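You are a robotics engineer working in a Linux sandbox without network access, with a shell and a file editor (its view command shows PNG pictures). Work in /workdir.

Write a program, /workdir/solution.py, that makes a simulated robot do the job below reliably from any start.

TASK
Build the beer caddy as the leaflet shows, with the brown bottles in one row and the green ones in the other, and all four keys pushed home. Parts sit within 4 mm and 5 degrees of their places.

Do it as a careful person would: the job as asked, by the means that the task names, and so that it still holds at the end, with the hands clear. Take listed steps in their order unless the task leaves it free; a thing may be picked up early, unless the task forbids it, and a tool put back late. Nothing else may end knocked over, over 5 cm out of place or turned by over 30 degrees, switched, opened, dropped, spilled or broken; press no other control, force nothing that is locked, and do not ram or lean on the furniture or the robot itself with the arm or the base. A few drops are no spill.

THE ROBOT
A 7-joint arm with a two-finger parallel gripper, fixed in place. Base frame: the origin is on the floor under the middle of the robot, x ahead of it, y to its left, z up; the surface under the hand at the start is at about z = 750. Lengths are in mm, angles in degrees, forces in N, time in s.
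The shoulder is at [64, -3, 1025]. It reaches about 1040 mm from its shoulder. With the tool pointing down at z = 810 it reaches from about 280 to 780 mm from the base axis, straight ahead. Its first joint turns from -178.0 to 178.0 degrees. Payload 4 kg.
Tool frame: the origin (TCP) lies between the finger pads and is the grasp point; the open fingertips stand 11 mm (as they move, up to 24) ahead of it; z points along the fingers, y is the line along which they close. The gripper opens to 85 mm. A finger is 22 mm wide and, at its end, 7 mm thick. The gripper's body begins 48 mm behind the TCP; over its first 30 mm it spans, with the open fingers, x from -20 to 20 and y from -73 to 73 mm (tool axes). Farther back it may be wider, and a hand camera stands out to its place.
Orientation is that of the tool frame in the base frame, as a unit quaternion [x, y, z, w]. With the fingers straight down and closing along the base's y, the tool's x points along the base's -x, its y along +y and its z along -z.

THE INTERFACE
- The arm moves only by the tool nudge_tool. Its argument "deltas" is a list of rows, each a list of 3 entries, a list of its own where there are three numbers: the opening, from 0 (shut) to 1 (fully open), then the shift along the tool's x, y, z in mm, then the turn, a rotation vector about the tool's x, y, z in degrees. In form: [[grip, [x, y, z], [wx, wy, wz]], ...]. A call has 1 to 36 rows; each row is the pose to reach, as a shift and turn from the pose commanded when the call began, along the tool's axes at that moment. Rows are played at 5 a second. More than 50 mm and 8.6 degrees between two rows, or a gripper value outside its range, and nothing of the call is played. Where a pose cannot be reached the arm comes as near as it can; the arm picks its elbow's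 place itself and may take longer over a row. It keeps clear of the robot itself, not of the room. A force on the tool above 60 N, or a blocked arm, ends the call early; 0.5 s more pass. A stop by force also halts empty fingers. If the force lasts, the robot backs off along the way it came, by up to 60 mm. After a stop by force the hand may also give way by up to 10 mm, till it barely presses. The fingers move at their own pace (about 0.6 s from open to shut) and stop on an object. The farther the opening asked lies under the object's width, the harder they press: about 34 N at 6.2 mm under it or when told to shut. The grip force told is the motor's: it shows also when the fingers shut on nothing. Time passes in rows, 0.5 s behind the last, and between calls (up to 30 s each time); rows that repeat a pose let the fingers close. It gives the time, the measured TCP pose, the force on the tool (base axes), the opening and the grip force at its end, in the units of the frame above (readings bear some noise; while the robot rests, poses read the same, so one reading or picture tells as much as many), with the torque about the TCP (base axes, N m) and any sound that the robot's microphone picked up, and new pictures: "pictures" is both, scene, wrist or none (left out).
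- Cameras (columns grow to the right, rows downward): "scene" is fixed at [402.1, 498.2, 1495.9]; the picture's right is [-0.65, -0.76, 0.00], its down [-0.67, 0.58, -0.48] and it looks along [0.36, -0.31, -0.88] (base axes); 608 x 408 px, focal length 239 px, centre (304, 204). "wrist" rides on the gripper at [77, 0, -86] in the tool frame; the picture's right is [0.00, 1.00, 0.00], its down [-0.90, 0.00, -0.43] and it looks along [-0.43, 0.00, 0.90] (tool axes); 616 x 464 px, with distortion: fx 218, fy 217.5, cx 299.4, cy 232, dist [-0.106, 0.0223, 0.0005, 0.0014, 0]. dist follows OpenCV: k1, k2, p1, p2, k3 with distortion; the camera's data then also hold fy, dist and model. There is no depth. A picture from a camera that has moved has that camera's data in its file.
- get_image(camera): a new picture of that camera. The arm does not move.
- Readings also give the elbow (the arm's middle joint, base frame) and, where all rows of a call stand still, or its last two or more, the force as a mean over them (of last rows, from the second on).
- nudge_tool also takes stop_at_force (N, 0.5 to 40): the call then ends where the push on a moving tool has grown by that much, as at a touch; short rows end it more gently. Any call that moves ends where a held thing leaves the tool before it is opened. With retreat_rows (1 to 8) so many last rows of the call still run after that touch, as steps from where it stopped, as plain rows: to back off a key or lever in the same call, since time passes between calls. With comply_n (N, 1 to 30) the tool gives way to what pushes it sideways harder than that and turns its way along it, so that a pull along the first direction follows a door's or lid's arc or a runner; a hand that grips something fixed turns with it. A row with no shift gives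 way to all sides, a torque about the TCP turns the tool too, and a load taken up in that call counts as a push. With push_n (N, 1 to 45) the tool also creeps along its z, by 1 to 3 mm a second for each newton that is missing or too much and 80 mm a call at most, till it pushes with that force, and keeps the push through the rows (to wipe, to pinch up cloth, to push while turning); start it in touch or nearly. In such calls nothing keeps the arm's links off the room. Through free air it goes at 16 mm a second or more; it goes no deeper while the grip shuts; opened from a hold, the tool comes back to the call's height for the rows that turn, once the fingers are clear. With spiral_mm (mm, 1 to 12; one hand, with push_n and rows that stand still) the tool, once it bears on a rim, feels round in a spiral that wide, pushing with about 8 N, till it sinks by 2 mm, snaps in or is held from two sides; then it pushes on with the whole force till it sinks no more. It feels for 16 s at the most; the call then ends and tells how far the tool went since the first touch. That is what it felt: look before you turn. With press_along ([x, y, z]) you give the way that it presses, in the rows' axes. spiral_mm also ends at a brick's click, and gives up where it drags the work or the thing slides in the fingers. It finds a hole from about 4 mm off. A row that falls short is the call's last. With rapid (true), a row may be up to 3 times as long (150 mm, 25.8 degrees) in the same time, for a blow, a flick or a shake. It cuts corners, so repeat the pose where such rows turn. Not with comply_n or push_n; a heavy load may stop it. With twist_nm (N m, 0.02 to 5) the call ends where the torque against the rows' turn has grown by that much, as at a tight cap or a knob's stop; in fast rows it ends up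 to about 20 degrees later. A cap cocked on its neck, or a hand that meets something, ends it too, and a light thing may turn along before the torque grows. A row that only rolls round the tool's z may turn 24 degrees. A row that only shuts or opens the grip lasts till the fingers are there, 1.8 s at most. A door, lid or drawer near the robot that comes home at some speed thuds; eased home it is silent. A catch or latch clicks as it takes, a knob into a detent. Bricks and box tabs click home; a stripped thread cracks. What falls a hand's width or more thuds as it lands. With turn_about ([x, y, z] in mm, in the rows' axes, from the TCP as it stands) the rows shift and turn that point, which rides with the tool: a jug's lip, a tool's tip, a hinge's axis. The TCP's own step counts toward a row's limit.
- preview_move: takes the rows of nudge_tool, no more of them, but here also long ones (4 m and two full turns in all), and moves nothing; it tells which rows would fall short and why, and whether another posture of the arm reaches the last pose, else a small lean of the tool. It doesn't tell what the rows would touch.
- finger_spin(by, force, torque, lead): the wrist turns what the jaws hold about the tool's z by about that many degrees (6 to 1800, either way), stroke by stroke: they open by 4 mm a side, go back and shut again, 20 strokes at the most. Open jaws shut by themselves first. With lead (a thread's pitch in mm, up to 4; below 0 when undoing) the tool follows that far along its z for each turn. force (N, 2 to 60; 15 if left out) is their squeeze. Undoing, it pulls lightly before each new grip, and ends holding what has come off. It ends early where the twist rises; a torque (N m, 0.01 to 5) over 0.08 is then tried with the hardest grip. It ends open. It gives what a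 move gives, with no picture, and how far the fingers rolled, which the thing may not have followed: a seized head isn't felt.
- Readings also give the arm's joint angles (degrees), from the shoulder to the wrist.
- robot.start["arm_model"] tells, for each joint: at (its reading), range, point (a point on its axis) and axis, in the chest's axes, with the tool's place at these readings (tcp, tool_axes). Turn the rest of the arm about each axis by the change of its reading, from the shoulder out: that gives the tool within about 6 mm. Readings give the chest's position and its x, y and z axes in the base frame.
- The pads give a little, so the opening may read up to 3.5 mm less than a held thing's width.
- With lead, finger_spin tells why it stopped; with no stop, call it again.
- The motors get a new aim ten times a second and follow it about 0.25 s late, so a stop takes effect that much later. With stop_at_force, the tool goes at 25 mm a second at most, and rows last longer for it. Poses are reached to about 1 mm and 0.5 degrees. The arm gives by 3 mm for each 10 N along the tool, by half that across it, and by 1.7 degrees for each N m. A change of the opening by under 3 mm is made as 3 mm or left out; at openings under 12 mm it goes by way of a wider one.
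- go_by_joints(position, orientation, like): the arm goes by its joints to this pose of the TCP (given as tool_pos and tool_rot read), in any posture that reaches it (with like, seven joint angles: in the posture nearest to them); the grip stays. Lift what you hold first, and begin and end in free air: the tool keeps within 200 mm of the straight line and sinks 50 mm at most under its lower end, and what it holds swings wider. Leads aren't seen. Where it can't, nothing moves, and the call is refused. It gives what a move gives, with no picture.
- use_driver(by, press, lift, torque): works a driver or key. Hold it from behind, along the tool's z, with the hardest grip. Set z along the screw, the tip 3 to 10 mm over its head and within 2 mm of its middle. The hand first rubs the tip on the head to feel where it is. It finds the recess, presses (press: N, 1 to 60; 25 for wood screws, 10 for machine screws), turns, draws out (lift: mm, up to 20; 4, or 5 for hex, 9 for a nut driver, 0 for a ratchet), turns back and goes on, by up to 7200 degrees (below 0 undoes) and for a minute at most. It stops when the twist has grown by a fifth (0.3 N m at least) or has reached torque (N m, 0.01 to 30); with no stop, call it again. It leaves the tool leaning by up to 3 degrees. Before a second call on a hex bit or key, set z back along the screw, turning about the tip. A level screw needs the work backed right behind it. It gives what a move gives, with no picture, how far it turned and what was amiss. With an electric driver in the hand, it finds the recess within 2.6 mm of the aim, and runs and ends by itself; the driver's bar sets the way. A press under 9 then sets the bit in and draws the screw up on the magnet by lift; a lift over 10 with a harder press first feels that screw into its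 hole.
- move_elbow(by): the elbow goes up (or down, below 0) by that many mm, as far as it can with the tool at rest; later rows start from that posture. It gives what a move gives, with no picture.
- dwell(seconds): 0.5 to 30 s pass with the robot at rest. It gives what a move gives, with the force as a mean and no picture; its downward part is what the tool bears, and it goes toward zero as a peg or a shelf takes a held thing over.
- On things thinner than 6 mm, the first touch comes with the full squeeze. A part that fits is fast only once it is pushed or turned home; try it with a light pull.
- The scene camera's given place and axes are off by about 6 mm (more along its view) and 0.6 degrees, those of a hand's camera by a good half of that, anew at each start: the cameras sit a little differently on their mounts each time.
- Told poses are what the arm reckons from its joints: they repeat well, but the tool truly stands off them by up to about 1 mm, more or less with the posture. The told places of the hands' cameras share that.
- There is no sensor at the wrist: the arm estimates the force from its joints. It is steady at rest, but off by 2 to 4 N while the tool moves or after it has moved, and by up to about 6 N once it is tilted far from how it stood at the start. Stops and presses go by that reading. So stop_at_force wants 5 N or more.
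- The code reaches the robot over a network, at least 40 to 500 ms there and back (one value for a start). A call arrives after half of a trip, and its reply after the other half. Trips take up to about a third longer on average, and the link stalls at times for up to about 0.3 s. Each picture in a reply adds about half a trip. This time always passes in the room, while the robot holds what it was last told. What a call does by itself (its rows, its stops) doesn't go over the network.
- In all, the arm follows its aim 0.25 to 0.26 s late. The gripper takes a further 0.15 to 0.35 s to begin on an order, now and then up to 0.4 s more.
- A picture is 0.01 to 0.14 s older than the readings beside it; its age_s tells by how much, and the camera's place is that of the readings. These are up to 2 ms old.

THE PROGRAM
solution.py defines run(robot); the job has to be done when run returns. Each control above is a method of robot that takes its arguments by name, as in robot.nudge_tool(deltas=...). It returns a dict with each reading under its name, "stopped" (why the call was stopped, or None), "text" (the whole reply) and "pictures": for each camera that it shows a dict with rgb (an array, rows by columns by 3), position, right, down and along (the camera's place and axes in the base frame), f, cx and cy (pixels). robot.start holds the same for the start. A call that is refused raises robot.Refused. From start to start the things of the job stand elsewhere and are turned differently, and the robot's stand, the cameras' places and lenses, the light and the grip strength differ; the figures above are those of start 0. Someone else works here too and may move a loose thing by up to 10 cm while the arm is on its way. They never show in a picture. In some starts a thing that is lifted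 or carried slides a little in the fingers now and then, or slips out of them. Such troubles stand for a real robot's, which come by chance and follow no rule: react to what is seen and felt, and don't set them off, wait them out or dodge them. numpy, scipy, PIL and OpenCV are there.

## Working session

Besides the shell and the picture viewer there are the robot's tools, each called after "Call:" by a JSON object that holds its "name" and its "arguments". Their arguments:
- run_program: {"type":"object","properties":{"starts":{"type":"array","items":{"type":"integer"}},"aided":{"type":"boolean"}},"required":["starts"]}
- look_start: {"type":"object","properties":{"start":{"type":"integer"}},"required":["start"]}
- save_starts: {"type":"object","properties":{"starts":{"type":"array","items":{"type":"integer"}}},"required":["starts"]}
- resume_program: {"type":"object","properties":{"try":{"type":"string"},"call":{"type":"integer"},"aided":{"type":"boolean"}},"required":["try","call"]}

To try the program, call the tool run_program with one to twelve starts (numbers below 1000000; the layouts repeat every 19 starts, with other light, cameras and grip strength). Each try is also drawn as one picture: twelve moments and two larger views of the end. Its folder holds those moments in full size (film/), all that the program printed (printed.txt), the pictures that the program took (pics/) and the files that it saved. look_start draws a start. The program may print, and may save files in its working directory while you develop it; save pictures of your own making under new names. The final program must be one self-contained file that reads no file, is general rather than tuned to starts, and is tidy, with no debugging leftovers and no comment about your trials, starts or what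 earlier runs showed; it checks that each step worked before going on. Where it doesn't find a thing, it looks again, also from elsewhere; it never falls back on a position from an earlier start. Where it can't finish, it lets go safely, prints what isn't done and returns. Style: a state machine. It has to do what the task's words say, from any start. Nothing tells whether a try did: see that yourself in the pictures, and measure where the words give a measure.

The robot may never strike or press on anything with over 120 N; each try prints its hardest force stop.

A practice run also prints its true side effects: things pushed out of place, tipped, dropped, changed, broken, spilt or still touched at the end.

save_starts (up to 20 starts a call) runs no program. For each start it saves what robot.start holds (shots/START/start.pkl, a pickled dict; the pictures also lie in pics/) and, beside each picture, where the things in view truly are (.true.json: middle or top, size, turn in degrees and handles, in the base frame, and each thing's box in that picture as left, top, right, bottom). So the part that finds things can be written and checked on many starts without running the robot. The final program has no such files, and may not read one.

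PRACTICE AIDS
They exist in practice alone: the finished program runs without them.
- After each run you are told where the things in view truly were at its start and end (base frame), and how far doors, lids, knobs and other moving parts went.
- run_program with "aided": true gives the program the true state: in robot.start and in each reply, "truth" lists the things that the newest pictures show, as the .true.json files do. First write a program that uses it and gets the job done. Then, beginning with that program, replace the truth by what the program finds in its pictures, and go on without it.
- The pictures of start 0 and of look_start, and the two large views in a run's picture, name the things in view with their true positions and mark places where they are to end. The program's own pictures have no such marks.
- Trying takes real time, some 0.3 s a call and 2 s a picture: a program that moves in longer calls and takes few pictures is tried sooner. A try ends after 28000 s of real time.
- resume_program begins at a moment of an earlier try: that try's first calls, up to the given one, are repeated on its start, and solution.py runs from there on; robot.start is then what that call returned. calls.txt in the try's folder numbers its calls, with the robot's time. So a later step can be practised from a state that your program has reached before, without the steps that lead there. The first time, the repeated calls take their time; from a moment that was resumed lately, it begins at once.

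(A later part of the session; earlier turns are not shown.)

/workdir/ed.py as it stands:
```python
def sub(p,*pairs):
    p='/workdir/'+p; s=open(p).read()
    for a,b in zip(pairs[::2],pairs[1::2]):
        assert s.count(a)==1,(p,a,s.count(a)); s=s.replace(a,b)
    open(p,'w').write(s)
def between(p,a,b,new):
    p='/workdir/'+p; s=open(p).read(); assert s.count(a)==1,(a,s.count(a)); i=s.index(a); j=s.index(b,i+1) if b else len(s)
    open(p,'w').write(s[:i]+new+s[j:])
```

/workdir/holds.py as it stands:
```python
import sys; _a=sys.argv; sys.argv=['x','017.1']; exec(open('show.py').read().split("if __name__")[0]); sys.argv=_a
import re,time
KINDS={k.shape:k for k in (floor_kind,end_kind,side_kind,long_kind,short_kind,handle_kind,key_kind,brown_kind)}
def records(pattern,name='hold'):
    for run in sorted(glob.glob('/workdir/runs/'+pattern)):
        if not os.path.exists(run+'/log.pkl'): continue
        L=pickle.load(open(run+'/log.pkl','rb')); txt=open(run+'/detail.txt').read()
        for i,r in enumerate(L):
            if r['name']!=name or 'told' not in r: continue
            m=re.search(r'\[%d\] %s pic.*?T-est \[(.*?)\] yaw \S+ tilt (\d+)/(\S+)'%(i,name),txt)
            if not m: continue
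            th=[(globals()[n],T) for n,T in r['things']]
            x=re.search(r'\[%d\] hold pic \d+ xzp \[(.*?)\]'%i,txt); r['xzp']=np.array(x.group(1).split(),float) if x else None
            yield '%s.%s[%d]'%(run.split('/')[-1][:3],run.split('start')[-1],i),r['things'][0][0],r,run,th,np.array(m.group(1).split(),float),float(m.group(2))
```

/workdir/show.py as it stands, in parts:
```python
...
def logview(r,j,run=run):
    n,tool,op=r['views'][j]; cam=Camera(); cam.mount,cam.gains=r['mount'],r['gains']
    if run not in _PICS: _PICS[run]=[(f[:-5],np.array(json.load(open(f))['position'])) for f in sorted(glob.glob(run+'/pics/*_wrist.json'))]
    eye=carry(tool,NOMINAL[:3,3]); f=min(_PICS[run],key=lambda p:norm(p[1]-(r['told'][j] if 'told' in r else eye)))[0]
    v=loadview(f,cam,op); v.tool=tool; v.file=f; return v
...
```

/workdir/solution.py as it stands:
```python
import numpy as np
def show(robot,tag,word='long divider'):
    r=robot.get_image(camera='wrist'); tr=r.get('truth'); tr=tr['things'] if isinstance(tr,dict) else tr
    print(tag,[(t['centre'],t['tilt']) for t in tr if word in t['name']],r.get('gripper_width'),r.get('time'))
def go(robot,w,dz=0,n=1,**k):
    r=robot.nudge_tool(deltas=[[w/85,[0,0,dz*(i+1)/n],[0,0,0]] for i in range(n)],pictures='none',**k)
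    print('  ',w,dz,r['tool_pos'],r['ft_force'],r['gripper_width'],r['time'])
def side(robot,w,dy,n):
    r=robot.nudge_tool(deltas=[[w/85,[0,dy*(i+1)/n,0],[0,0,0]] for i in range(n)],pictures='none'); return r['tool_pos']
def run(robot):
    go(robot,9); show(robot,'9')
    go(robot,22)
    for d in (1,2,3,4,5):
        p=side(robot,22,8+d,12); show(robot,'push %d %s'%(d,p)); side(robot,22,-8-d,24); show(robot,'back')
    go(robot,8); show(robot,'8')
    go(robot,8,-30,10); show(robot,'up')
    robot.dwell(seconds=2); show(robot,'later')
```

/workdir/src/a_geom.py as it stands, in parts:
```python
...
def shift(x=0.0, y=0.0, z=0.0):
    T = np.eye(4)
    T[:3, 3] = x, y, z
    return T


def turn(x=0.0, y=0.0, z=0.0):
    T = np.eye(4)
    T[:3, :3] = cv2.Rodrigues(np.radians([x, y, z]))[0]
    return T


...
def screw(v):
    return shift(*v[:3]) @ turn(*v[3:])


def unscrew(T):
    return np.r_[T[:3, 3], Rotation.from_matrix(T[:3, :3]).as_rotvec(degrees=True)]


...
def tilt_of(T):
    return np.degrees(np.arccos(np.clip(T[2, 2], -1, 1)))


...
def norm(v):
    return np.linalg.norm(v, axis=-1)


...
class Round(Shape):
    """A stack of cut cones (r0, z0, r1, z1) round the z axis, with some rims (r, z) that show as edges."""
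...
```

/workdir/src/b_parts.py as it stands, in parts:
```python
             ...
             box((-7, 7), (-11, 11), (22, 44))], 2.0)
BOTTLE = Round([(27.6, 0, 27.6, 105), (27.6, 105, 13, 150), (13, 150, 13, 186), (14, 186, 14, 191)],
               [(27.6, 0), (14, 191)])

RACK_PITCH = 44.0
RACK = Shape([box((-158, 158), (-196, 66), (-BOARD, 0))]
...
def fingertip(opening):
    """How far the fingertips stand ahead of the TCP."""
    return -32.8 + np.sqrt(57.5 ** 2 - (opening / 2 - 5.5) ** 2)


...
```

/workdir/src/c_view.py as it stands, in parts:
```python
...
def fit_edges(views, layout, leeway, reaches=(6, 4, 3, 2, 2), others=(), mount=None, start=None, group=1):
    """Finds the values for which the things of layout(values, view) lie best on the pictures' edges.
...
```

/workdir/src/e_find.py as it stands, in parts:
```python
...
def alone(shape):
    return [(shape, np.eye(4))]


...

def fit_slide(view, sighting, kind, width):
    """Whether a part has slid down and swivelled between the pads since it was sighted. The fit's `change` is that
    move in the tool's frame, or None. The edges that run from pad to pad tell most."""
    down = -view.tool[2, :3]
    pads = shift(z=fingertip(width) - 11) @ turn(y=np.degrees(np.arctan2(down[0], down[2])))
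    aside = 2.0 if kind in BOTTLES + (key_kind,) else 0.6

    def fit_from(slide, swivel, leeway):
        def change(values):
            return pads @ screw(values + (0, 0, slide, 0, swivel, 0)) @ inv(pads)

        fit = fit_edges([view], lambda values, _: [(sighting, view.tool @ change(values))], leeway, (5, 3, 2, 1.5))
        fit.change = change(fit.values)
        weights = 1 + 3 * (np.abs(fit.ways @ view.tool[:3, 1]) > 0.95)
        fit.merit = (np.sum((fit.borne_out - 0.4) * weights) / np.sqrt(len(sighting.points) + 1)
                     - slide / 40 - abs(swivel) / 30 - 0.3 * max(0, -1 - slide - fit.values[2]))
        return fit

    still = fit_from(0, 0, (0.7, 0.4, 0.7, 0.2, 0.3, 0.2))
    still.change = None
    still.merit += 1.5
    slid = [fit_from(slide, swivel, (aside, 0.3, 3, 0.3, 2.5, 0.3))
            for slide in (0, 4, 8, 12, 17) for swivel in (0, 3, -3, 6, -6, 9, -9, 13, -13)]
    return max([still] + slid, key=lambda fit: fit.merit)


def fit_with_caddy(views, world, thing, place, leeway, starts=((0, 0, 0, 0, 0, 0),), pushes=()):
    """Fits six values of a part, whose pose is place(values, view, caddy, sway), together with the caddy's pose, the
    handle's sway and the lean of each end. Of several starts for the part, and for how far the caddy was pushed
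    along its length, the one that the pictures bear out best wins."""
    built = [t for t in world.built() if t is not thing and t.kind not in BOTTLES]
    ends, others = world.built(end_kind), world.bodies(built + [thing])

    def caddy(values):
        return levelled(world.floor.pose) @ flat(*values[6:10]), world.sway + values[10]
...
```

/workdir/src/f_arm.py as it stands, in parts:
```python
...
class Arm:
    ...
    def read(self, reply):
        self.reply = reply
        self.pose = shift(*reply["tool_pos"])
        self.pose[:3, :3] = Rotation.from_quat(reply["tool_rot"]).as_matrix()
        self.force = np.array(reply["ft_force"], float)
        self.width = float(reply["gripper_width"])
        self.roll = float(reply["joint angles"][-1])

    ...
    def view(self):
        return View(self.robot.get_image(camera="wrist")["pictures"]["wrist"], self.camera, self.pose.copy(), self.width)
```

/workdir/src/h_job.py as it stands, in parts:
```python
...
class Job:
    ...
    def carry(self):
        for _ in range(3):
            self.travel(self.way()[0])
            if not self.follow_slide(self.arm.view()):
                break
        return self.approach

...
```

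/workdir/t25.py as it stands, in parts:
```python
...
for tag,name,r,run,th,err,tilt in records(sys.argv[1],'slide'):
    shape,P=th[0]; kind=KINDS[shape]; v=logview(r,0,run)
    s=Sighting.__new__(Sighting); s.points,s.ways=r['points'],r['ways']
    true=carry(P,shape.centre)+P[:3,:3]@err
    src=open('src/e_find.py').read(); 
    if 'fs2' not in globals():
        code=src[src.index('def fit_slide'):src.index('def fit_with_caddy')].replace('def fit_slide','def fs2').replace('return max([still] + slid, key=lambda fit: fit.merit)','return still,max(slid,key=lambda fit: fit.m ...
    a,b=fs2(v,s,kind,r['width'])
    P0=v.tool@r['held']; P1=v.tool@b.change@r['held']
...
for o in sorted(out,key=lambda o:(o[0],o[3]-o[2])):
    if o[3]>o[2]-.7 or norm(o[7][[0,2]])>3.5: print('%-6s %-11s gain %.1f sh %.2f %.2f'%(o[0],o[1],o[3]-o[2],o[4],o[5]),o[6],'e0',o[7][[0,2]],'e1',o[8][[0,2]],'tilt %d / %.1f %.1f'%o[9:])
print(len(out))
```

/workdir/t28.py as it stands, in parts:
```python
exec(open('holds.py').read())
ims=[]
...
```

```bash
cd /workdir; cat > t29.py <<'E'
exec(open('holds.py').read())
B2=Round([(27.6, 0, 27.6, 105), (27.6, 105, 13, 150), (13, 150, 13, 186), (14, 186, 14, 191)],[(27.6, 0), (14, 191),(27.6,34),(27.6,91)])
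def fs(view,shape,held,width,wts=3):
    down = -view.tool[2, :3]
    pads = shift(z=fingertip(width) - 11) @ turn(y=np.degrees(np.arctan2(down[0], down[2])))
    def fit_from(slide, swivel, leeway):
        def change(values):
            return pads @ screw(values + (0, 0, slide, 0, swivel, 0)) @ inv(pads)
        fit = fit_edges([view], lambda values, _: [(shape, view.tool @ change(values)@held)], leeway, (5, 3, 2, 1.5))
        fit.change = change(fit.values); fit.start=slide,swivel
        weights = 1 + wts * (np.abs(fit.ways @ view.tool[:3, 1]) > 0.8)
        fit.merit = (np.sum((fit.borne_out - 0.4) * weights) / 10 - slide / 40 - abs(swivel) / 30 - 0.3 * max(0, -1 - slide - fit.values[2]))
        return fit
    still = fit_from(0, 0, (0.7, 0.4, 0.7, 0.2, 0.3, 0.2))
    slid = [fit_from(slide, swivel, (2, 0.3, 3, 0.3, 2.5, 0.3)) for slide in (0, 5, 10, 16) for swivel in (0, 4, -4, 8, -8, 12, -12, 16,-16,20,-20)]
    return still,max(slid,key=lambda f:f.merit)
np.set_printoptions(precision=1,suppress=True); n=0
for tag,name,r,run,th,err,tilt in records(sys.argv[1],'slide'):
    if name!='BOTTLE': continue
    shape,P=th[0]; v=logview(r,0,run); true=carry(P,shape.centre)+P[:3,:3]@err; n+=1
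    s='%-11s'%tag; show=False
    for sh in (BOTTLE,B2):
        a,b=fs(v,sh,r['held'],r['width'])
        P0=v.tool@r['held']; P1=v.tool@b.change@r['held']
        e0=(true-carry(P0,shape.centre))@P0[:3,:3]; e1=(true-carry(P1,shape.centre))@P1[:3,:3]
        show|=b.merit>a.merit+.7 or norm(e0[[0,2]])>3.5
        s+=' | gain %.1f sh %.2f %.2f %s e1 %s t %.0f'%(b.merit-a.merit,a.share,b.share,unscrew(b.change)[[0,2,4]],e1[[0,2]],tilt_of(P1))
    if show: print(s,'|| e0',e0[[0,2]],'tilt %d/%.0f'%(tilt,tilt_of(P0)),flush=True)
print(n)
E
timeout 550 python3 t29.py '01[89]*'
```

```text
018.1[96]   | gain 0.9 sh 0.79 0.81 [ 0.5 -0.1 -0.4] e1 [ 0.4 -1.3] t 0 | gain -0.7 sh 0.73 0.70 [ 0.6 -0.2 -0. ] e1 [ 1.1 -1.4] t 0 || e0 [ 0.5 -1.2] tilt 0/0
018.1[97]   | gain 3.3 sh 0.71 0.88 [ 1.7 -2.2 -0.8] e1 [ 1.  -3.1] t 1 | gain 2.6 sh 0.65 0.77 [ 1.9 -2.4 -0.8] e1 [ 1.1 -3.4] t 1 || e0 [ 0.5 -0.9] tilt 0/0
018.1[102]  | gain 7.2 sh 0.44 0.73 [0.4 3.6 0.7] e1 [-0.2 -0.3] t 0 | gain 6.7 sh 0.39 0.65 [0.6 3.4 1. ] e1 [ 0.4 -0.5] t 1 || e0 [-1.7 -4. ] tilt 1/0
018.1[104]  | gain 1.0 sh 0.59 0.63 [ 0.8 -0.9 -0. ] e1 [ 0.3 -0.4] t 0 | gain -1.0 sh 0.61 0.57 [ 0.9 -1.   0.2] e1 [ 0.9 -0.5] t 0 || e0 [-0.4  0.5] tilt 0/0
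018.1[111]  | gain 1.8 sh 0.64 0.74 [ 0.1 -0.2 -1.7] e1 [-3.2 -0.9] t 2 | gain 3.5 sh 0.59 0.74 [ 0.2 -0.2 -1.8] e1 [-3.2 -1. ] t 2 || e0 [-0.5 -0.8] tilt 0/0
018.1[112]  | gain 0.2 sh 0.47 0.55 [ 0.4 -0.3 -1.6] e1 [-3.3 -0.2] t 1 | gain 2.3 sh 0.44 0.52 [ 0.4 -0.3 -1.5] e1 [-3.3 -0.2] t 1 || e0 [-1.2  0. ] tilt 1/0
018.1[117]  | gain 2.3 sh 0.70 0.74 [ 0.9  0.3 -1.5] e1 [-1.  -0.6] t 2 | gain 2.5 sh 0.65 0.73 [ 0.9  0.4 -0.6] e1 [ 0.5 -0.6] t 1 || e0 [ 0.4 -0.8] tilt 1/0
018.1[118]  | gain 0.1 sh 0.73 0.74 [ 0.3 -0.6  0.1] e1 [ 0.5 -0.3] t 0 | gain 0.8 sh 0.71 0.76 [-0.3  0.3  0.5] e1 [0.8 0.7] t 0 || e0 [0.2 0.4] tilt 0/0
018.2[102]  | gain 1.6 sh 0.65 0.72 [ 0.2 -0.9  1.3] e1 [-1.  -1.2] t 1 | gain 1.3 sh 0.60 0.68 [ 0.5 -1.3  1.5] e1 [-0.4 -1.5] t 1 || e0 [-3.2 -0.2] tilt 2/0
018.2[103]  | gain 0.3 sh 0.73 0.77 [ 1.1 -1.3  0.1] e1 [-0.2 -1.3] t 0 | gain 3.0 sh 0.63 0.75 [-0.4  0.3 -1.7] e1 [-4.7  0.4] t 2 || e0 [-1.5  0. ] tilt 0/0
018.2[104]  | gain -0.0 sh 0.78 0.79 [ 1.1 -1.5  0. ] e1 [-0.4 -1.8] t 0 | gain 1.7 sh 0.72 0.78 [ 1.2 -1.6  0.2] e1 [-0. -2.] t 0 || e0 [-1.6 -0.4] tilt 0/0
018.2[109]  | gain 1.1 sh 0.70 0.70 [ 0.9  0.8 -0.2] e1 [0.  0.3] t 1 | gain 1.8 sh 0.65 0.67 [ 0.9  0.9 -0. ] e1 [0.4 0.3] t 1 || e0 [-0.5 -0.6] tilt 1/0
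018.2[110]  | gain -0.2 sh 0.71 0.67 [ 0.1 -0.9  0.1] e1 [0.5 0. ] t 1 | gain 0.8 sh 0.65 0.71 [ 0.2 -1.   0.2] e1 [ 0.8 -0.1] t 1 || e0 [0.2 0.9] tilt 1/0
018.2[111]  | gain 1.8 sh 0.63 0.79 [ 0.4 -0.6 -0. ] e1 [ 0.7 -0.2] t 1 | gain -0.6 sh 0.72 0.72 [ 0.5 -0.7  0.1] e1 [ 1.  -0.3] t 1 || e0 [0.4 0.4] tilt 1/0
018.2[112]  | gain 4.6 sh 0.59 0.72 [ 0.7  2.3 -0.1] e1 [ 0.4 -0.1] t 0 | gain 2.7 sh 0.62 0.67 [ 1.   1.9 -0.1] e1 [ 0.7 -0.4] t 0 || e0 [-0.2 -2.3] tilt 0/0
018.2[119]  | gain 1.2 sh 0.47 0.68 [-0.1 -1.5 -5.2] e1 [3.5 1.2] t 95 | gain 1.6 sh 0.43 0.58 [-2.3  3.9  3.4] e1 [6.3 1.2] t 87 || e0 [3.1 0.2] tilt 91/90
018.2[129]  | gain 5.0 sh 0.37 0.76 [  7.4   2.4 -17.9] e1 [-1.5  0.3] t 18 | gain 5.6 sh 0.35 0.64 [  7.4   2.4 -17.8] e1 [-1.3  0.3] t 17 || e0 [20.8 -0.3] tilt 17/0
018.2[135]  | gain 5.1 sh 0.52 0.68 [ 0.5  1.1 -0.9] e1 [0.1 0.4] t 1 | gain 6.0 sh 0.60 0.67 [ 1.7 -0.3 -1. ] e1 [ 1.1 -1. ] t 1 || e0 [ 1.1 -0.7] tilt 1/0
018.2[136]  | gain 1.9 sh 0.62 0.70 [ 0.4  0.4 -0.4] e1 [-3.2  1. ] t 1 | gain 1.3 sh 0.64 0.69 [-0.2  1.  -0.2] e1 [-3.3  1.6] t 1 || e0 [-2.9  0.6] tilt 1/0
018.2[137]  | gain 2.5 sh 0.52 0.68 [-0.3 -0.3 -2.3] e1 [-3.3  1.3] t 2 | gain 3.6 sh 0.59 0.70 [-0.3 -0.4 -2.2] e1 [-3.2  1.2] t 2 || e0 [0.6 1.5] tilt 1/0
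018.2[138]  | gain 0.7 sh 0.73 0.76 [ 0.3 -1.3 -0.7] e1 [0.8 0.5] t 0 | gain 3.1 sh 0.63 0.71 [ 0.6 -1.6 -0.8] e1 [1.1 0.2] t 0 || e0 [1.7 1.8] tilt 1/0
018.4[96]   | gain 0.7 sh 0.68 0.77 [ 1.  -1.4 -0. ] e1 [ 1.1 -1.9] t 0 | gain 0.4 sh 0.70 0.74 [ 0.7 -1.1 -0.1] e1 [ 0.8 -1.6] t 0 || e0 [ 0.2 -0.5] tilt 1/0
018.4[97]   | gain 1.7 sh 0.61 0.68 [ 0.8 -1.4 -0.3] e1 [ 0.7 -1.7] t 0 | gain 0.8 sh 0.69 0.71 [ 0.5 -1.1 -0.2] e1 [ 0.6 -1.4] t 0 || e0 [ 0.4 -0.3] tilt 0/0
018.4[102]  | gain 6.1 sh 0.41 0.74 [ 2.2  3.9 -2.8] e1 [0.9 0.3] t 3 | gain 6.8 sh 0.42 0.70 [ 2.1  4.  -2.7] e1 [1.  0.4] t 2 || e0 [ 3.2 -3.5] tilt 3/0
018.4[103]  | gain 3.6 sh 0.44 0.54 [-0.6 10.5  1.2] e1 [-0.  13.7] t 1 | gain 3.8 sh 0.51 0.51 [-0.5 10.5  1.2] e1 [ 0.1 13.7] t 1 || e0 [-1.6  3.2] tilt 1/0
018.4[104]  | gain 2.4 sh 0.35 0.45 [ 1.6 -1.4 -0.2] e1 [-0.   1.8] t 0 | gain 1.2 sh 0.41 0.44 [ 1.6 -1.3 -0.2] e1 [-0.1  1.9] t 0 || e0 [-1.2  3.3] tilt 1/0
018.4[106]  | gain 1.3 sh 0.42 0.52 [-1.3  1.9  0.1] e1 [-1.  10.5] t 0 | gain 1.7 sh 0.40 0.49 [-1.3  2.   0.1] e1 [-1.1 10.6] t 0 || e0 [-0.   8.5] tilt 0/0
018.4[111]  | gain 1.2 sh 0.63 0.69 [ 0.2  0.1 -0.5] e1 [1.8 0.1] t 0 | gain 2.8 sh 0.56 0.65 [-0.1  0.5 -0.6] e1 [1.3 0.4] t 1 || e0 [2.4 0. ] tilt 1/0
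018.4[119]  | gain 6.3 sh 0.44 0.66 [-0.1  5.5 -0.4] e1 [ 0.1 -1.2] t 0 | gain 7.2 sh 0.39 0.58 [-0.1  5.4 -0.4] e1 [ 0.2 -1.2] t 0 || e0 [ 0.9 -6.7] tilt 1/0
018.6[87]   | gain -0.1 sh 0.67 0.73 [ 1.2 -0.5  0.8] e1 [ 1.6 -0.6] t 1 | gain 1.2 sh 0.66 0.71 [ 1.  -0.2  0.3] e1 [ 0.5 -0.3] t 0 || e0 [-0.9 -0.1] tilt 0/0
018.6[88]   | gain 0.0 sh 0.70 0.71 [ 0.9 -1.1  0.1] e1 [0.8 0.4] t 1 | gain 1.9 sh 0.62 0.70 [ 0.8 -1.  -0. ] e1 [0.4 0.5] t 0 || e0 [-0.3  1.5] tilt 0/0
018.6[89]   | gain 3.1 sh 0.54 0.68 [ 0.3 -0.9 -0.8] e1 [-1.   0.5] t 1 | gain 3.1 sh 0.48 0.56 [ 0.2 -0.8 -0.8] e1 [-1.1  0.6] t 1 || e0 [-0.   1.4] tilt 1/0
018.6[95]   | gain 1.1 sh 0.80 0.78 [ 0.3 -1.2 -0.3] e1 [ 0.8 -0.6] t 0 | gain 0.2 sh 0.77 0.77 [ 0.4 -1.3 -0.1] e1 [ 1.3 -0.7] t 0 || e0 [1.1 0.6] tilt 0/0
018.6[96]   | gain 1.5 sh 0.73 0.78 [ 0.6 -0.8 -0.4] e1 [ 0.8 -0.6] t 0 | gain 0.2 sh 0.75 0.71 [ 0.8 -0.9 -0.3] e1 [ 1.  -0.7] t 0 || e0 [0.8 0.2] tilt 0/0
018.6[97]   | gain 0.4 sh 0.64 0.66 [ 0.1 -0.1 -0.4] e1 [0.2 0.4] t 0 | gain 2.2 sh 0.64 0.70 [ 0.4 -0.4 -0.2] e1 [0.9 0.1] t 0 || e0 [0.7 0.5] tilt 0/0
018.6[104]  | gain 4.4 sh 0.71 0.82 [ 0.4 -0.  -0.5] e1 [ 0.4 -1.5] t 1 | gain 3.0 sh 0.65 0.74 [ 1.3 -1.1 -1. ] e1 [ 0.6 -2.6] t 1 || e0 [ 0.9 -1.5] tilt 1/0
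018.6[105]  | gain 2.4 sh 0.65 0.77 [ 0.9 -1.5 -0.8] e1 [ 1.  -2.2] t 1 | gain 2.4 sh 0.60 0.68 [ 1.  -1.6 -0.8] e1 [ 1.1 -2.3] t 1 || e0 [ 1.3 -0.7] tilt 1/0
019.20[88]  | gain 0.8 sh 0.86 0.91 [ 1.4 -1.9  0.1] e1 [-0.3 -2.3] t 0 | gain -1.3 sh 0.78 0.79 [ 1.5 -2.   0.1] e1 [-0.2 -2.4] t 0 || e0 [-1.8 -0.4] tilt 0/0
019.20[89]  | gain 0.1 sh 0.73 0.72 [ 1.1 -1.   0.1] e1 [-0.4 -0.8] t 0 | gain 0.9 sh 0.63 0.63 [ 1.2 -1.1  0.1] e1 [-0.3 -0.9] t 0 || e0 [-1.6  0.2] tilt 0/0
019.20[94]  | gain 0.7 sh 0.73 0.81 [ 1.1 -0.9  0.3] e1 [-0.4 -1.6] t 0 | gain 1.0 sh 0.71 0.75 [ 0.5 -0.3  0.5] e1 [-0.8 -1. ] t 1 || e0 [-2.  -0.7] tilt 0/0
019.20[95]  | gain -0.1 sh 0.65 0.63 [ 0.5 -0.5 -0.1] e1 [-0.5 -0.9] t 0 | gain 1.6 sh 0.56 0.62 [ 0.7 -0.7 -0.1] e1 [-0.4 -1.1] t 0 || e0 [-0.9 -0.4] tilt 0/0
019.20[101] | gain 2.3 sh 0.64 0.70 [-0.1 -1.   0.5] e1 [ 0.5 -0.8] t 1 | gain 2.7 sh 0.68 0.74 [-0.1 -1.   0.5] e1 [ 0.5 -0.8] t 1 || e0 [-0.   0.2] tilt 0/0
019.20[102] | gain 2.6 sh 0.59 0.75 [ 0.2 -1.4  0.5] e1 [ 0.  -2.1] t 1 | gain 2.3 sh 0.61 0.68 [-0.2 -1.1  0.6] e1 [-0.1 -1.7] t 1 || e0 [-0.6 -0.7] tilt 0/0
019.22[92]  | gain -0.0 sh 0.61 0.61 [ 1.  -1.1 -0.3] e1 [ 0.1 -1.1] t 0 | gain 0.8 sh 0.53 0.49 [-0.6  9.1 -0.2] e1 [-1.2  9.1] t 0 || e0 [-0.4 -0. ] tilt 1/0
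019.22[93]  | gain 1.7 sh 0.42 0.57 [ 0.3 -0.1 -1.3] e1 [-2.2  0. ] t 1 | gain 3.3 sh 0.38 0.53 [ 0.3 -0.1 -1.4] e1 [-2.2 -0.1] t 1 || e0 [-0.4  0.1] tilt 1/0
019.22[99]  | gain 1.6 sh 0.63 0.70 [ 0.8 -1.2 -0.5] e1 [-0.2 -0.5] t 1 | gain 2.4 sh 0.59 0.67 [ 1.5 -1.7 -0.6] e1 [ 0.4 -0.9] t 1 || e0 [-0.4  0.5] tilt 1/0
019.22[100] | gain 0.7 sh 0.50 0.54 [ 1.  -0.6 -0.4] e1 [-0.4 -0.2] t 0 | gain 1.5 sh 0.63 0.61 [ 1.5 -1.1 -0.5] e1 [ 0.1 -0.5] t 0 || e0 [-0.9  0.2] tilt 1/0
019.23[127] | gain 4.8 sh 0.48 0.70 [ 0.6 -0.9 -2.6] e1 [-0.3 -0.7] t 3 | gain 4.1 sh 0.54 0.65 [ 0.2 -0.4 -3.6] e1 [-2.4 -0.2] t 4 || e0 [3.2 0.3] tilt 2/0
019.23[128] | gain 2.1 sh 0.59 0.75 [ 1.9 -1.3  1.6] e1 [ 1.5 -0.4] t 2 | gain 1.3 sh 0.63 0.77 [ 1.9 -1.3  1.6] e1 [ 1.5 -0.5] t 1 || e0 [-2.9  0.9] tilt 1/0
019.23[129] | gain 3.2 sh 0.44 0.67 [ 1.4 -1.5  1.2] e1 [ 0.5 -0.6] t 1 | gain 1.6 sh 0.53 0.71 [ 1.1 -0.9  1.8] e1 [ 1.1 -0.1] t 2 || e0 [-2.8  0.9] tilt 1/0
019.23[137] | gain 1.2 sh 0.81 0.87 [ 0.2 -0.2 -0.6] e1 [-0.2 -1. ] t 1 | gain 0.7 sh 0.73 0.76 [ 0.2 -0.3 -0.6] e1 [-0.2 -1. ] t 1 || e0 [ 0.6 -0.8] tilt 1/0
019.23[138] | gain 0.2 sh 0.74 0.80 [ 0.2 -0.3  1. ] e1 [ 0.6 -0.5] t 1 | gain 1.5 sh 0.59 0.70 [ 0.5 -0.6  0.9] e1 [ 0.8 -0.8] t 1 || e0 [-1.1 -0.2] tilt 1/0
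019.23[139] | gain 0.7 sh 0.75 0.78 [ 0.  -0.1  0.5] e1 [-0.  -0.4] t 0 | gain 1.3 sh 0.64 0.70 [ 0.1 -0.2  0.4] e1 [-0.1 -0.5] t 0 || e0 [-0.8 -0.3] tilt 1/0
019.23[144] | gain 0.7 sh 0.78 0.83 [ 0.7 -0.8 -0.1] e1 [ 0.6 -1.4] t 0 | gain 1.3 sh 0.73 0.76 [ 0.8 -1.  -0. ] e1 [ 0.7 -1.6] t 0 || e0 [-0.  -0.6] tilt 0/0
019.23[157] | gain 8.2 sh 0.17 0.74 [-5.5 -0.6 19. ] e1 [ 3.1 -1.7] t 19 | gain 11.7 sh 0.17 0.72 [-5.7 -0.5 18.4] e1 [ 1.8 -1.6] t 18 || e0 [-21.7   3. ] tilt 18/0
019.23[158] | gain 2.3 sh 0.49 0.69 [-2.5 -1.9  8.2] e1 [ 2.7 -4.6] t 8 | gain 6.6 sh 0.50 0.75 [-3.  -1.3  8.5] e1 [ 2.6 -4.2] t 9 || e0 [-8.3 -1.7] tilt 10/0
019.23[159] | gain 2.8 sh 0.48 0.59 [ 1.9 -1.9 -0.3] e1 [-6.1 -3.3] t 0 | gain 7.8 sh 0.38 0.66 [-4.1  1.9  9. ] e1 [ 2.  -1.3] t 9 || e0 [-7.7 -1.7] tilt 10/0
019.23[165] | gain 0.9 sh 0.59 0.77 [-2.  -1.7  8.4] e1 [ 4.1 -5.7] t 9 | gain 2.8 sh 0.54 0.77 [-2.7 -0.8  8.8] e1 [ 3.9 -5. ] t 9 || e0 [-7.7 -3.1] tilt 11/0
019.23[166] | gain 0.8 sh 0.54 0.59 [ 0.7 -0.4 -0. ] e1 [-7.  -3.2] t 0 | gain 3.4 sh 0.49 0.70 [-3.8  2.2  8.9] e1 [ 2.1 -2.3] t 9 || e0 [-7.7 -2.9] tilt 10/0
019.23[182] | gain -0.7 sh 0.68 0.69 [ 0.4 -2.4 -0.4] e1 [ 0.6 -2.7] t 0 | gain 1.8 sh 0.68 0.80 [ 0.9 -2.8 -0.3] e1 [ 1.3 -3.1] t 0 || e0 [ 0.9 -0.3] tilt 1/0
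019.28[87]  | gain -0.3 sh 0.78 0.78 [ 0.7 -1.1  0.2] e1 [-0.1 -1.3] t 0 | gain 1.2 sh 0.64 0.69 [ 0.7 -1.1  0.2] e1 [-0.1 -1.3] t 0 || e0 [-1.1 -0.2] tilt 0/0
019.29[110] | gain 1.1 sh 0.74 0.74 [-0.4  3.3  1.3] e1 [ 0.9 -1. ] t 1 | gain 0.2 sh 0.75 0.67 [-0.4  3.2  1.1] e1 [ 0.7 -1.1] t 1 || e0 [-0.7 -4.3] tilt 0/0
019.29[111] | gain 2.1 sh 0.70 0.80 [ 1.9 -1.2 -0.4] e1 [ 0.4 -0.6] t 0 | gain 1.6 sh 0.66 0.72 [ 1.9 -1.1 -0.5] e1 [ 0.2 -0.5] t 0 || e0 [-0.9  0.6] tilt 1/0
019.29[112] | gain 3.7 sh 0.39 0.61 [ 0.7 -0.  -1.8] e1 [-2.7  1.3] t 2 | gain 4.5 sh 0.34 0.55 [ 0.1  0.7 -2. ] e1 [-3.6  2. ] t 2 || e0 [-0.3  1.3] tilt 1/0
019.29[114] | gain 1.5 sh 0.53 0.64 [ 1.  -1.4  0.6] e1 [-2.2  1.4] t 0 | gain 0.3 sh 0.50 0.54 [ 1.  -1.5  1.1] e1 [-1.2  1.3] t 1 || e0 [-4.1  2.8] tilt 0/0
019.29[119] | gain 5.2 sh 0.62 0.83 [ 0.2 15.5  1.1] e1 [ 1.5 -0.6] t 1 | gain 4.6 sh 0.57 0.72 [ 0.6 15.   0.9] e1 [ 1.6 -1. ] t 1 || e0 [ -0.5 -16. ] tilt 0/0
019.29[120] | gain 0.8 sh 0.75 0.78 [ 0.4 -1.1  0.4] e1 [ 1. -1.] t 1 | gain 0.3 sh 0.71 0.69 [ 0.3 -1.1  0.3] e1 [ 0.8 -1. ] t 1 || e0 [-0.1  0.1] tilt 0/0
019.29[121] | gain 0.9 sh 0.57 0.62 [ 0.4  0.  -0.2] e1 [-0.5 -0.5] t 0 | gain 1.9 sh 0.50 0.61 [ 0.6  0.1 -1.8] e1 [-3.2 -0.4] t 2 || e0 [-0.5 -0.5] tilt 0/0
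019.29[126] | gain 1.5 sh 0.65 0.71 [-0.  -1.5  0. ] e1 [-0.3 -1.7] t 0 | gain 3.6 sh 0.58 0.74 [ 0.3 -1.9  0.2] e1 [ 0.2 -2.1] t 0 || e0 [-0.  -0.2] tilt 0/0
91
```

```bash
cd /workdir; cat > /tmp/e.py <<'E'
exec(open('/workdir/ed.py').read())
sub('src/b_parts.py','''BOTTLE = Round([(27.6, 0, 27.6, 105), (27.6, 105, 13, 150), (13, 150, 13, 186), (14, 186, 14, 191)],
               [(27.6, 0), (14, 191)])
''','''BOTTLE = Round([(27.6, 0, 27.6, 105), (27.6, 105, 13, 150), (13, 150, 13, 186), (14, 186, 14, 191)],
               [(27.6, 0), (14, 191)])
LABELLED_BOTTLE = Round(BOTTLE.cones, [(27.6, 0), (27.6, 34), (27.6, 91)])
''')
between('src/e_find.py','def fit_slide','def fit_with_caddy','''def fit_slide(view, sighting, kind, held, width):
    """Whether a part has slid down and swivelled between the pads since it was sighted. The fit's `change` is that
    move in the tool's frame, or None. The edges that run from pad to pad tell most. A bottle that swivels shows
    rims that were hidden."""
    down = -view.tool[2, :3]
    pads = shift(z=fingertip(width) - 11) @ turn(y=np.degrees(np.arctan2(down[0], down[2])))
    aside = 2.0 if kind in BOTTLES + (key_kind,) else 0.6
    placed = alone(sighting) + [(LABELLED_BOTTLE, held)] * (kind in BOTTLES)

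    def fit_from(slide, swivel, leeway):
        def change(values):
            return pads @ screw(values + (0, 0, slide, 0, swivel, 0)) @ inv(pads)

        fit = fit_edges([view], lambda values, _: [(shape, view.tool @ change(values) @ T) for shape, T in placed],
                        leeway, (5, 3, 2, 1.5))
        fit.change = change(fit.values)
        weights = 1 + 3 * (np.abs(fit.ways @ view.tool[:3, 1]) > (0.8 if kind in BOTTLES else 0.95))
        fit.merit = (np.sum((fit.borne_out - 0.4) * weights) / np.sqrt(len(placed) ** 2 * len(sighting.points) + 1)
                     - slide / 40 - abs(swivel) / 30 - 0.3 * max(0, -1 - slide - fit.values[2]))
        return fit

    still = fit_from(0, 0, (0.7, 0.4, 0.7, 0.2, 0.3, 0.2))
    still.change = None
    still.merit += 1.5
    slid = [fit_from(slide, sign * swivel, (aside, 0.3, 3, 0.3, 2.5, 0.3))
            for slide in (0, 4, 8, 12, 17) for swivel in (0, 3, 6, 9, 13, 17, 21) for sign in (1, -1)[:1 + (swivel > 0)]]
    return max([still] + slid, key=lambda fit: fit.merit)


''')
sub('t25.py',"a,b=fs2(v,s,kind,r['width'])","a,b=fs2(v,s,kind,r['held'],r['width'])","    shape,P=th[0]; kind","    if len(sys.argv)>2 and (name=='BOTTLE')!=(sys.argv[2]=='b'): continue\n    shape,P=th[0]; kind","o[3]>o[2]-.7","o[3]>o[2]-.3")
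E
python3 /tmp/e.py; (timeout 570 python3 t25.py '01[89]*' o > /tmp/o.txt &) ; timeout 570 python3 t25.py '01[89]*' b
```

```text
BOTTLE 018.4[106]  gain -1.4 sh 0.65 0.71 [ 0.2 -0.6 -0.3] e0 [-0.   8.5] e1 [-0.4  7.9] tilt 0 / 0.3 0.5
BOTTLE 019.29[114] gain -0.7 sh 0.52 0.56 [-0.9  0.5  1.3] e0 [-4.1  2.8] e1 [-2.9  3.3] tilt 0 / 0.4 0.9
BOTTLE 018.1[97]   gain -0.3 sh 0.81 0.82 [ 1.  -1.1 -0.5] e0 [ 0.5 -0.9] e1 [ 0.7 -2.1] tilt 0 / 0.1 0.5
BOTTLE 019.29[110] gain -0.2 sh 0.69 0.79 [1.  1.3 0.2] e0 [-0.7 -4.3] e1 [ 0.7 -3. ] tilt 0 / 0.4 0.1
BOTTLE 019.23[129] gain -0.2 sh 0.74 0.82 [ 1.1 -0.7  1.6] e0 [-2.8  0.9] e1 [0.8 0.2] tilt 1 / 0.2 1.5
BOTTLE 018.4[111]  gain -0.2 sh 0.62 0.64 [-0.6  1.  -0.5] e0 [2.4 0. ] e1 [0.9 1. ] tilt 1 / 0.3 0.4
BOTTLE 018.2[137]  gain -0.1 sh 0.74 0.61 [-0.5 -0.  -2.1] e0 [0.6 1.5] e1 [-3.3  1.6] tilt 1 / 0.4 1.8
BOTTLE 018.4[103]  gain 0.0 sh 0.60 0.74 [-0.1  0.6  0.8] e0 [-1.6  3.2] e1 [-0.3  3.7] tilt 1 / 0.1 0.9
BOTTLE 018.4[104]  gain 0.1 sh 0.53 0.46 [-0.5  1.   2.3] e0 [-1.2  3.3] e1 [2.1 4.2] tilt 1 / 0.1 2.3
BOTTLE 018.2[109]  gain 0.2 sh 0.49 0.62 [-0.3  2.5  0.8] e0 [-0.5 -0.6] e1 [0.4 2. ] tilt 1 / 0.4 1.0
BOTTLE 019.20[102] gain 0.2 sh 0.80 0.84 [-0.4 -0.7  0.4] e0 [-0.6 -0.7] e1 [-0.4 -1.3] tilt 0 / 0.1 0.5
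BOTTLE 019.23[127] gain 0.4 sh 0.52 0.73 [ 0.3 -0.2 -2.2] e0 [3.2 0.3] e1 [-0.  0.] tilt 2 / 0.2 2.2
BOTTLE 019.22[93]  gain 0.4 sh 0.43 0.65 [-1.1  1.3 -0.9] e0 [-0.4  0.1] e1 [-2.8  1.4] tilt 1 / 0.2 0.7
BOTTLE 019.29[119] gain 0.4 sh 0.56 0.70 [-0.1 16.5  1.3] e0 [ -0.5 -16. ] e1 [1.5 0.4] tilt 0 / 0.1 1.3
BOTTLE 018.6[89]   gain 0.5 sh 0.63 0.76 [ 0.1 -0.6 -0.9] e0 [-0.   1.4] e1 [-1.3  0.9] tilt 1 / 0.2 1.1
BOTTLE 019.29[111] gain 0.6 sh 0.66 0.73 [ 0.8  0.6 -0.1] e0 [-0.9  0.6] e1 [-0.4  1.2] tilt 1 / 0.1 0.2
BOTTLE 018.2[112]  gain 0.6 sh 0.49 0.60 [-0.9  4.2 -1.5] e0 [-0.2 -2.3] e1 [-3.4  2. ] tilt 0 / 0.3 1.2
BOTTLE 018.2[102]  gain 0.9 sh 0.83 0.93 [-0.6  0.   1.6] e0 [-3.2 -0.2] e1 [-1.3 -0.2] tilt 2 / 0.2 1.4
BOTTLE 018.2[135]  gain 1.1 sh 0.50 0.58 [ 0.1  1.5 -2.5] e0 [ 1.1 -0.7] e1 [-2.8  0.9] tilt 1 / 0.3 2.6
BOTTLE 018.2[129]  gain 1.2 sh 0.28 0.60 [  6.3   3.9 -17.1] e0 [20.8 -0.3] e1 [-1.7  1.4] tilt 17 / 0.4 16.7
BOTTLE 018.4[102]  gain 1.4 sh 0.18 0.68 [ 0.9  5.  -2.3] e0 [ 3.2 -3.5] e1 [0.5 1.4] tilt 3 / 0.2 2.1
BOTTLE 019.23[159] gain 1.4 sh 0.52 0.53 [-4.2  2.4  9. ] e0 [-7.7 -1.7] e1 [ 1.8 -0.9] tilt 10 / 0.2 9.2
BOTTLE 019.23[158] gain 2.1 sh 0.51 0.57 [-3.4  0.9  8.6] e0 [-8.3 -1.7] e1 [ 1.8 -2.1] tilt 10 / 0.2 8.8
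BOTTLE 019.23[166] gain 2.2 sh 0.47 0.92 [-4.   2.5  9. ] e0 [-7.7 -2.9] e1 [ 1.9 -2.1] tilt 10 / 0.2 9.2
BOTTLE 019.23[165] gain 2.4 sh 0.46 0.88 [-0.6 -1.   7.9] e0 [-7.7 -3.1] e1 [ 4.5 -4.7] tilt 11 / 0.2 8.2
BOTTLE 018.1[111]  gain 2.6 sh 0.72 0.76 [ 0.6 -0.9 -1.9] e0 [-0.5 -0.8] e1 [-2.9 -1.7] tilt 0 / 0.5 1.9
BOTTLE 019.29[112] gain 2.7 sh 0.23 0.65 [-0.7  2.4 -1.6] e0 [-0.3  1.3] e1 [-3.8  3.8] tilt 1 / 0.4 1.8
BOTTLE 018.4[119]  gain 3.1 sh 0.28 0.69 [1.4 4.9 1.3] e0 [ 0.9 -6.7] e1 [ 4.3 -1.7] tilt 1 / 0.4 1.7
BOTTLE 018.1[102]  gain 3.7 sh 0.55 0.95 [0.2 4.  0.8] e0 [-1.7 -4. ] e1 [-0.2  0.1] tilt 1 / 0.4 0.6
BOTTLE 019.23[157] gain 5.2 sh 0.11 0.60 [-3.1 -2.1 17.1] e0 [-21.7   3. ] e1 [ 2.8 -2.4] tilt 18 / 0.3 16.8
91
```

```bash
cd /workdir && wc -l src/*.py && cat mk.sh mkd.sh rs.sh
```

```text
   225 src/a_geom.py
    97 src/b_parts.py
   231 src/c_view.py
   140 src/d_kinds.py
   430 src/e_find.py
   139 src/f_arm.py
   414 src/g_plan.py
   451 src/h_job.py
  2127 total
#!/bin/bash
# mk.sh [extra files] -> solution.py
cd /workdir; cat src/*.py "$@" > solution.py; python3 -m pyflakes solution.py 2>/dev/null; python3 -c "import ast;ast.parse(open('solution.py').read())"; wc -l solution.py
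#!/bin/bash
# mkd.sh [STOP job] [resume pickle] -> dev solution.py
cd /workdir; ./mk.sh dbg.py
[ -n "$1" ] && echo "STOP = $1" >> solution.py
[ -n "$2" ] && echo "RESUME = '$(base64 -w0 $2)'" >> solution.py
true
#!/bin/bash
# rs.sh RUN[.start] CALL_STATE STOP : build for resume
cd /workdir; r=${1/./_start}; [[ $1 == *.* ]] || r="$1_*"; ./mkd.sh ${3:-None} $(ls runs/$r/st/$2*.pkl | head -1)
```

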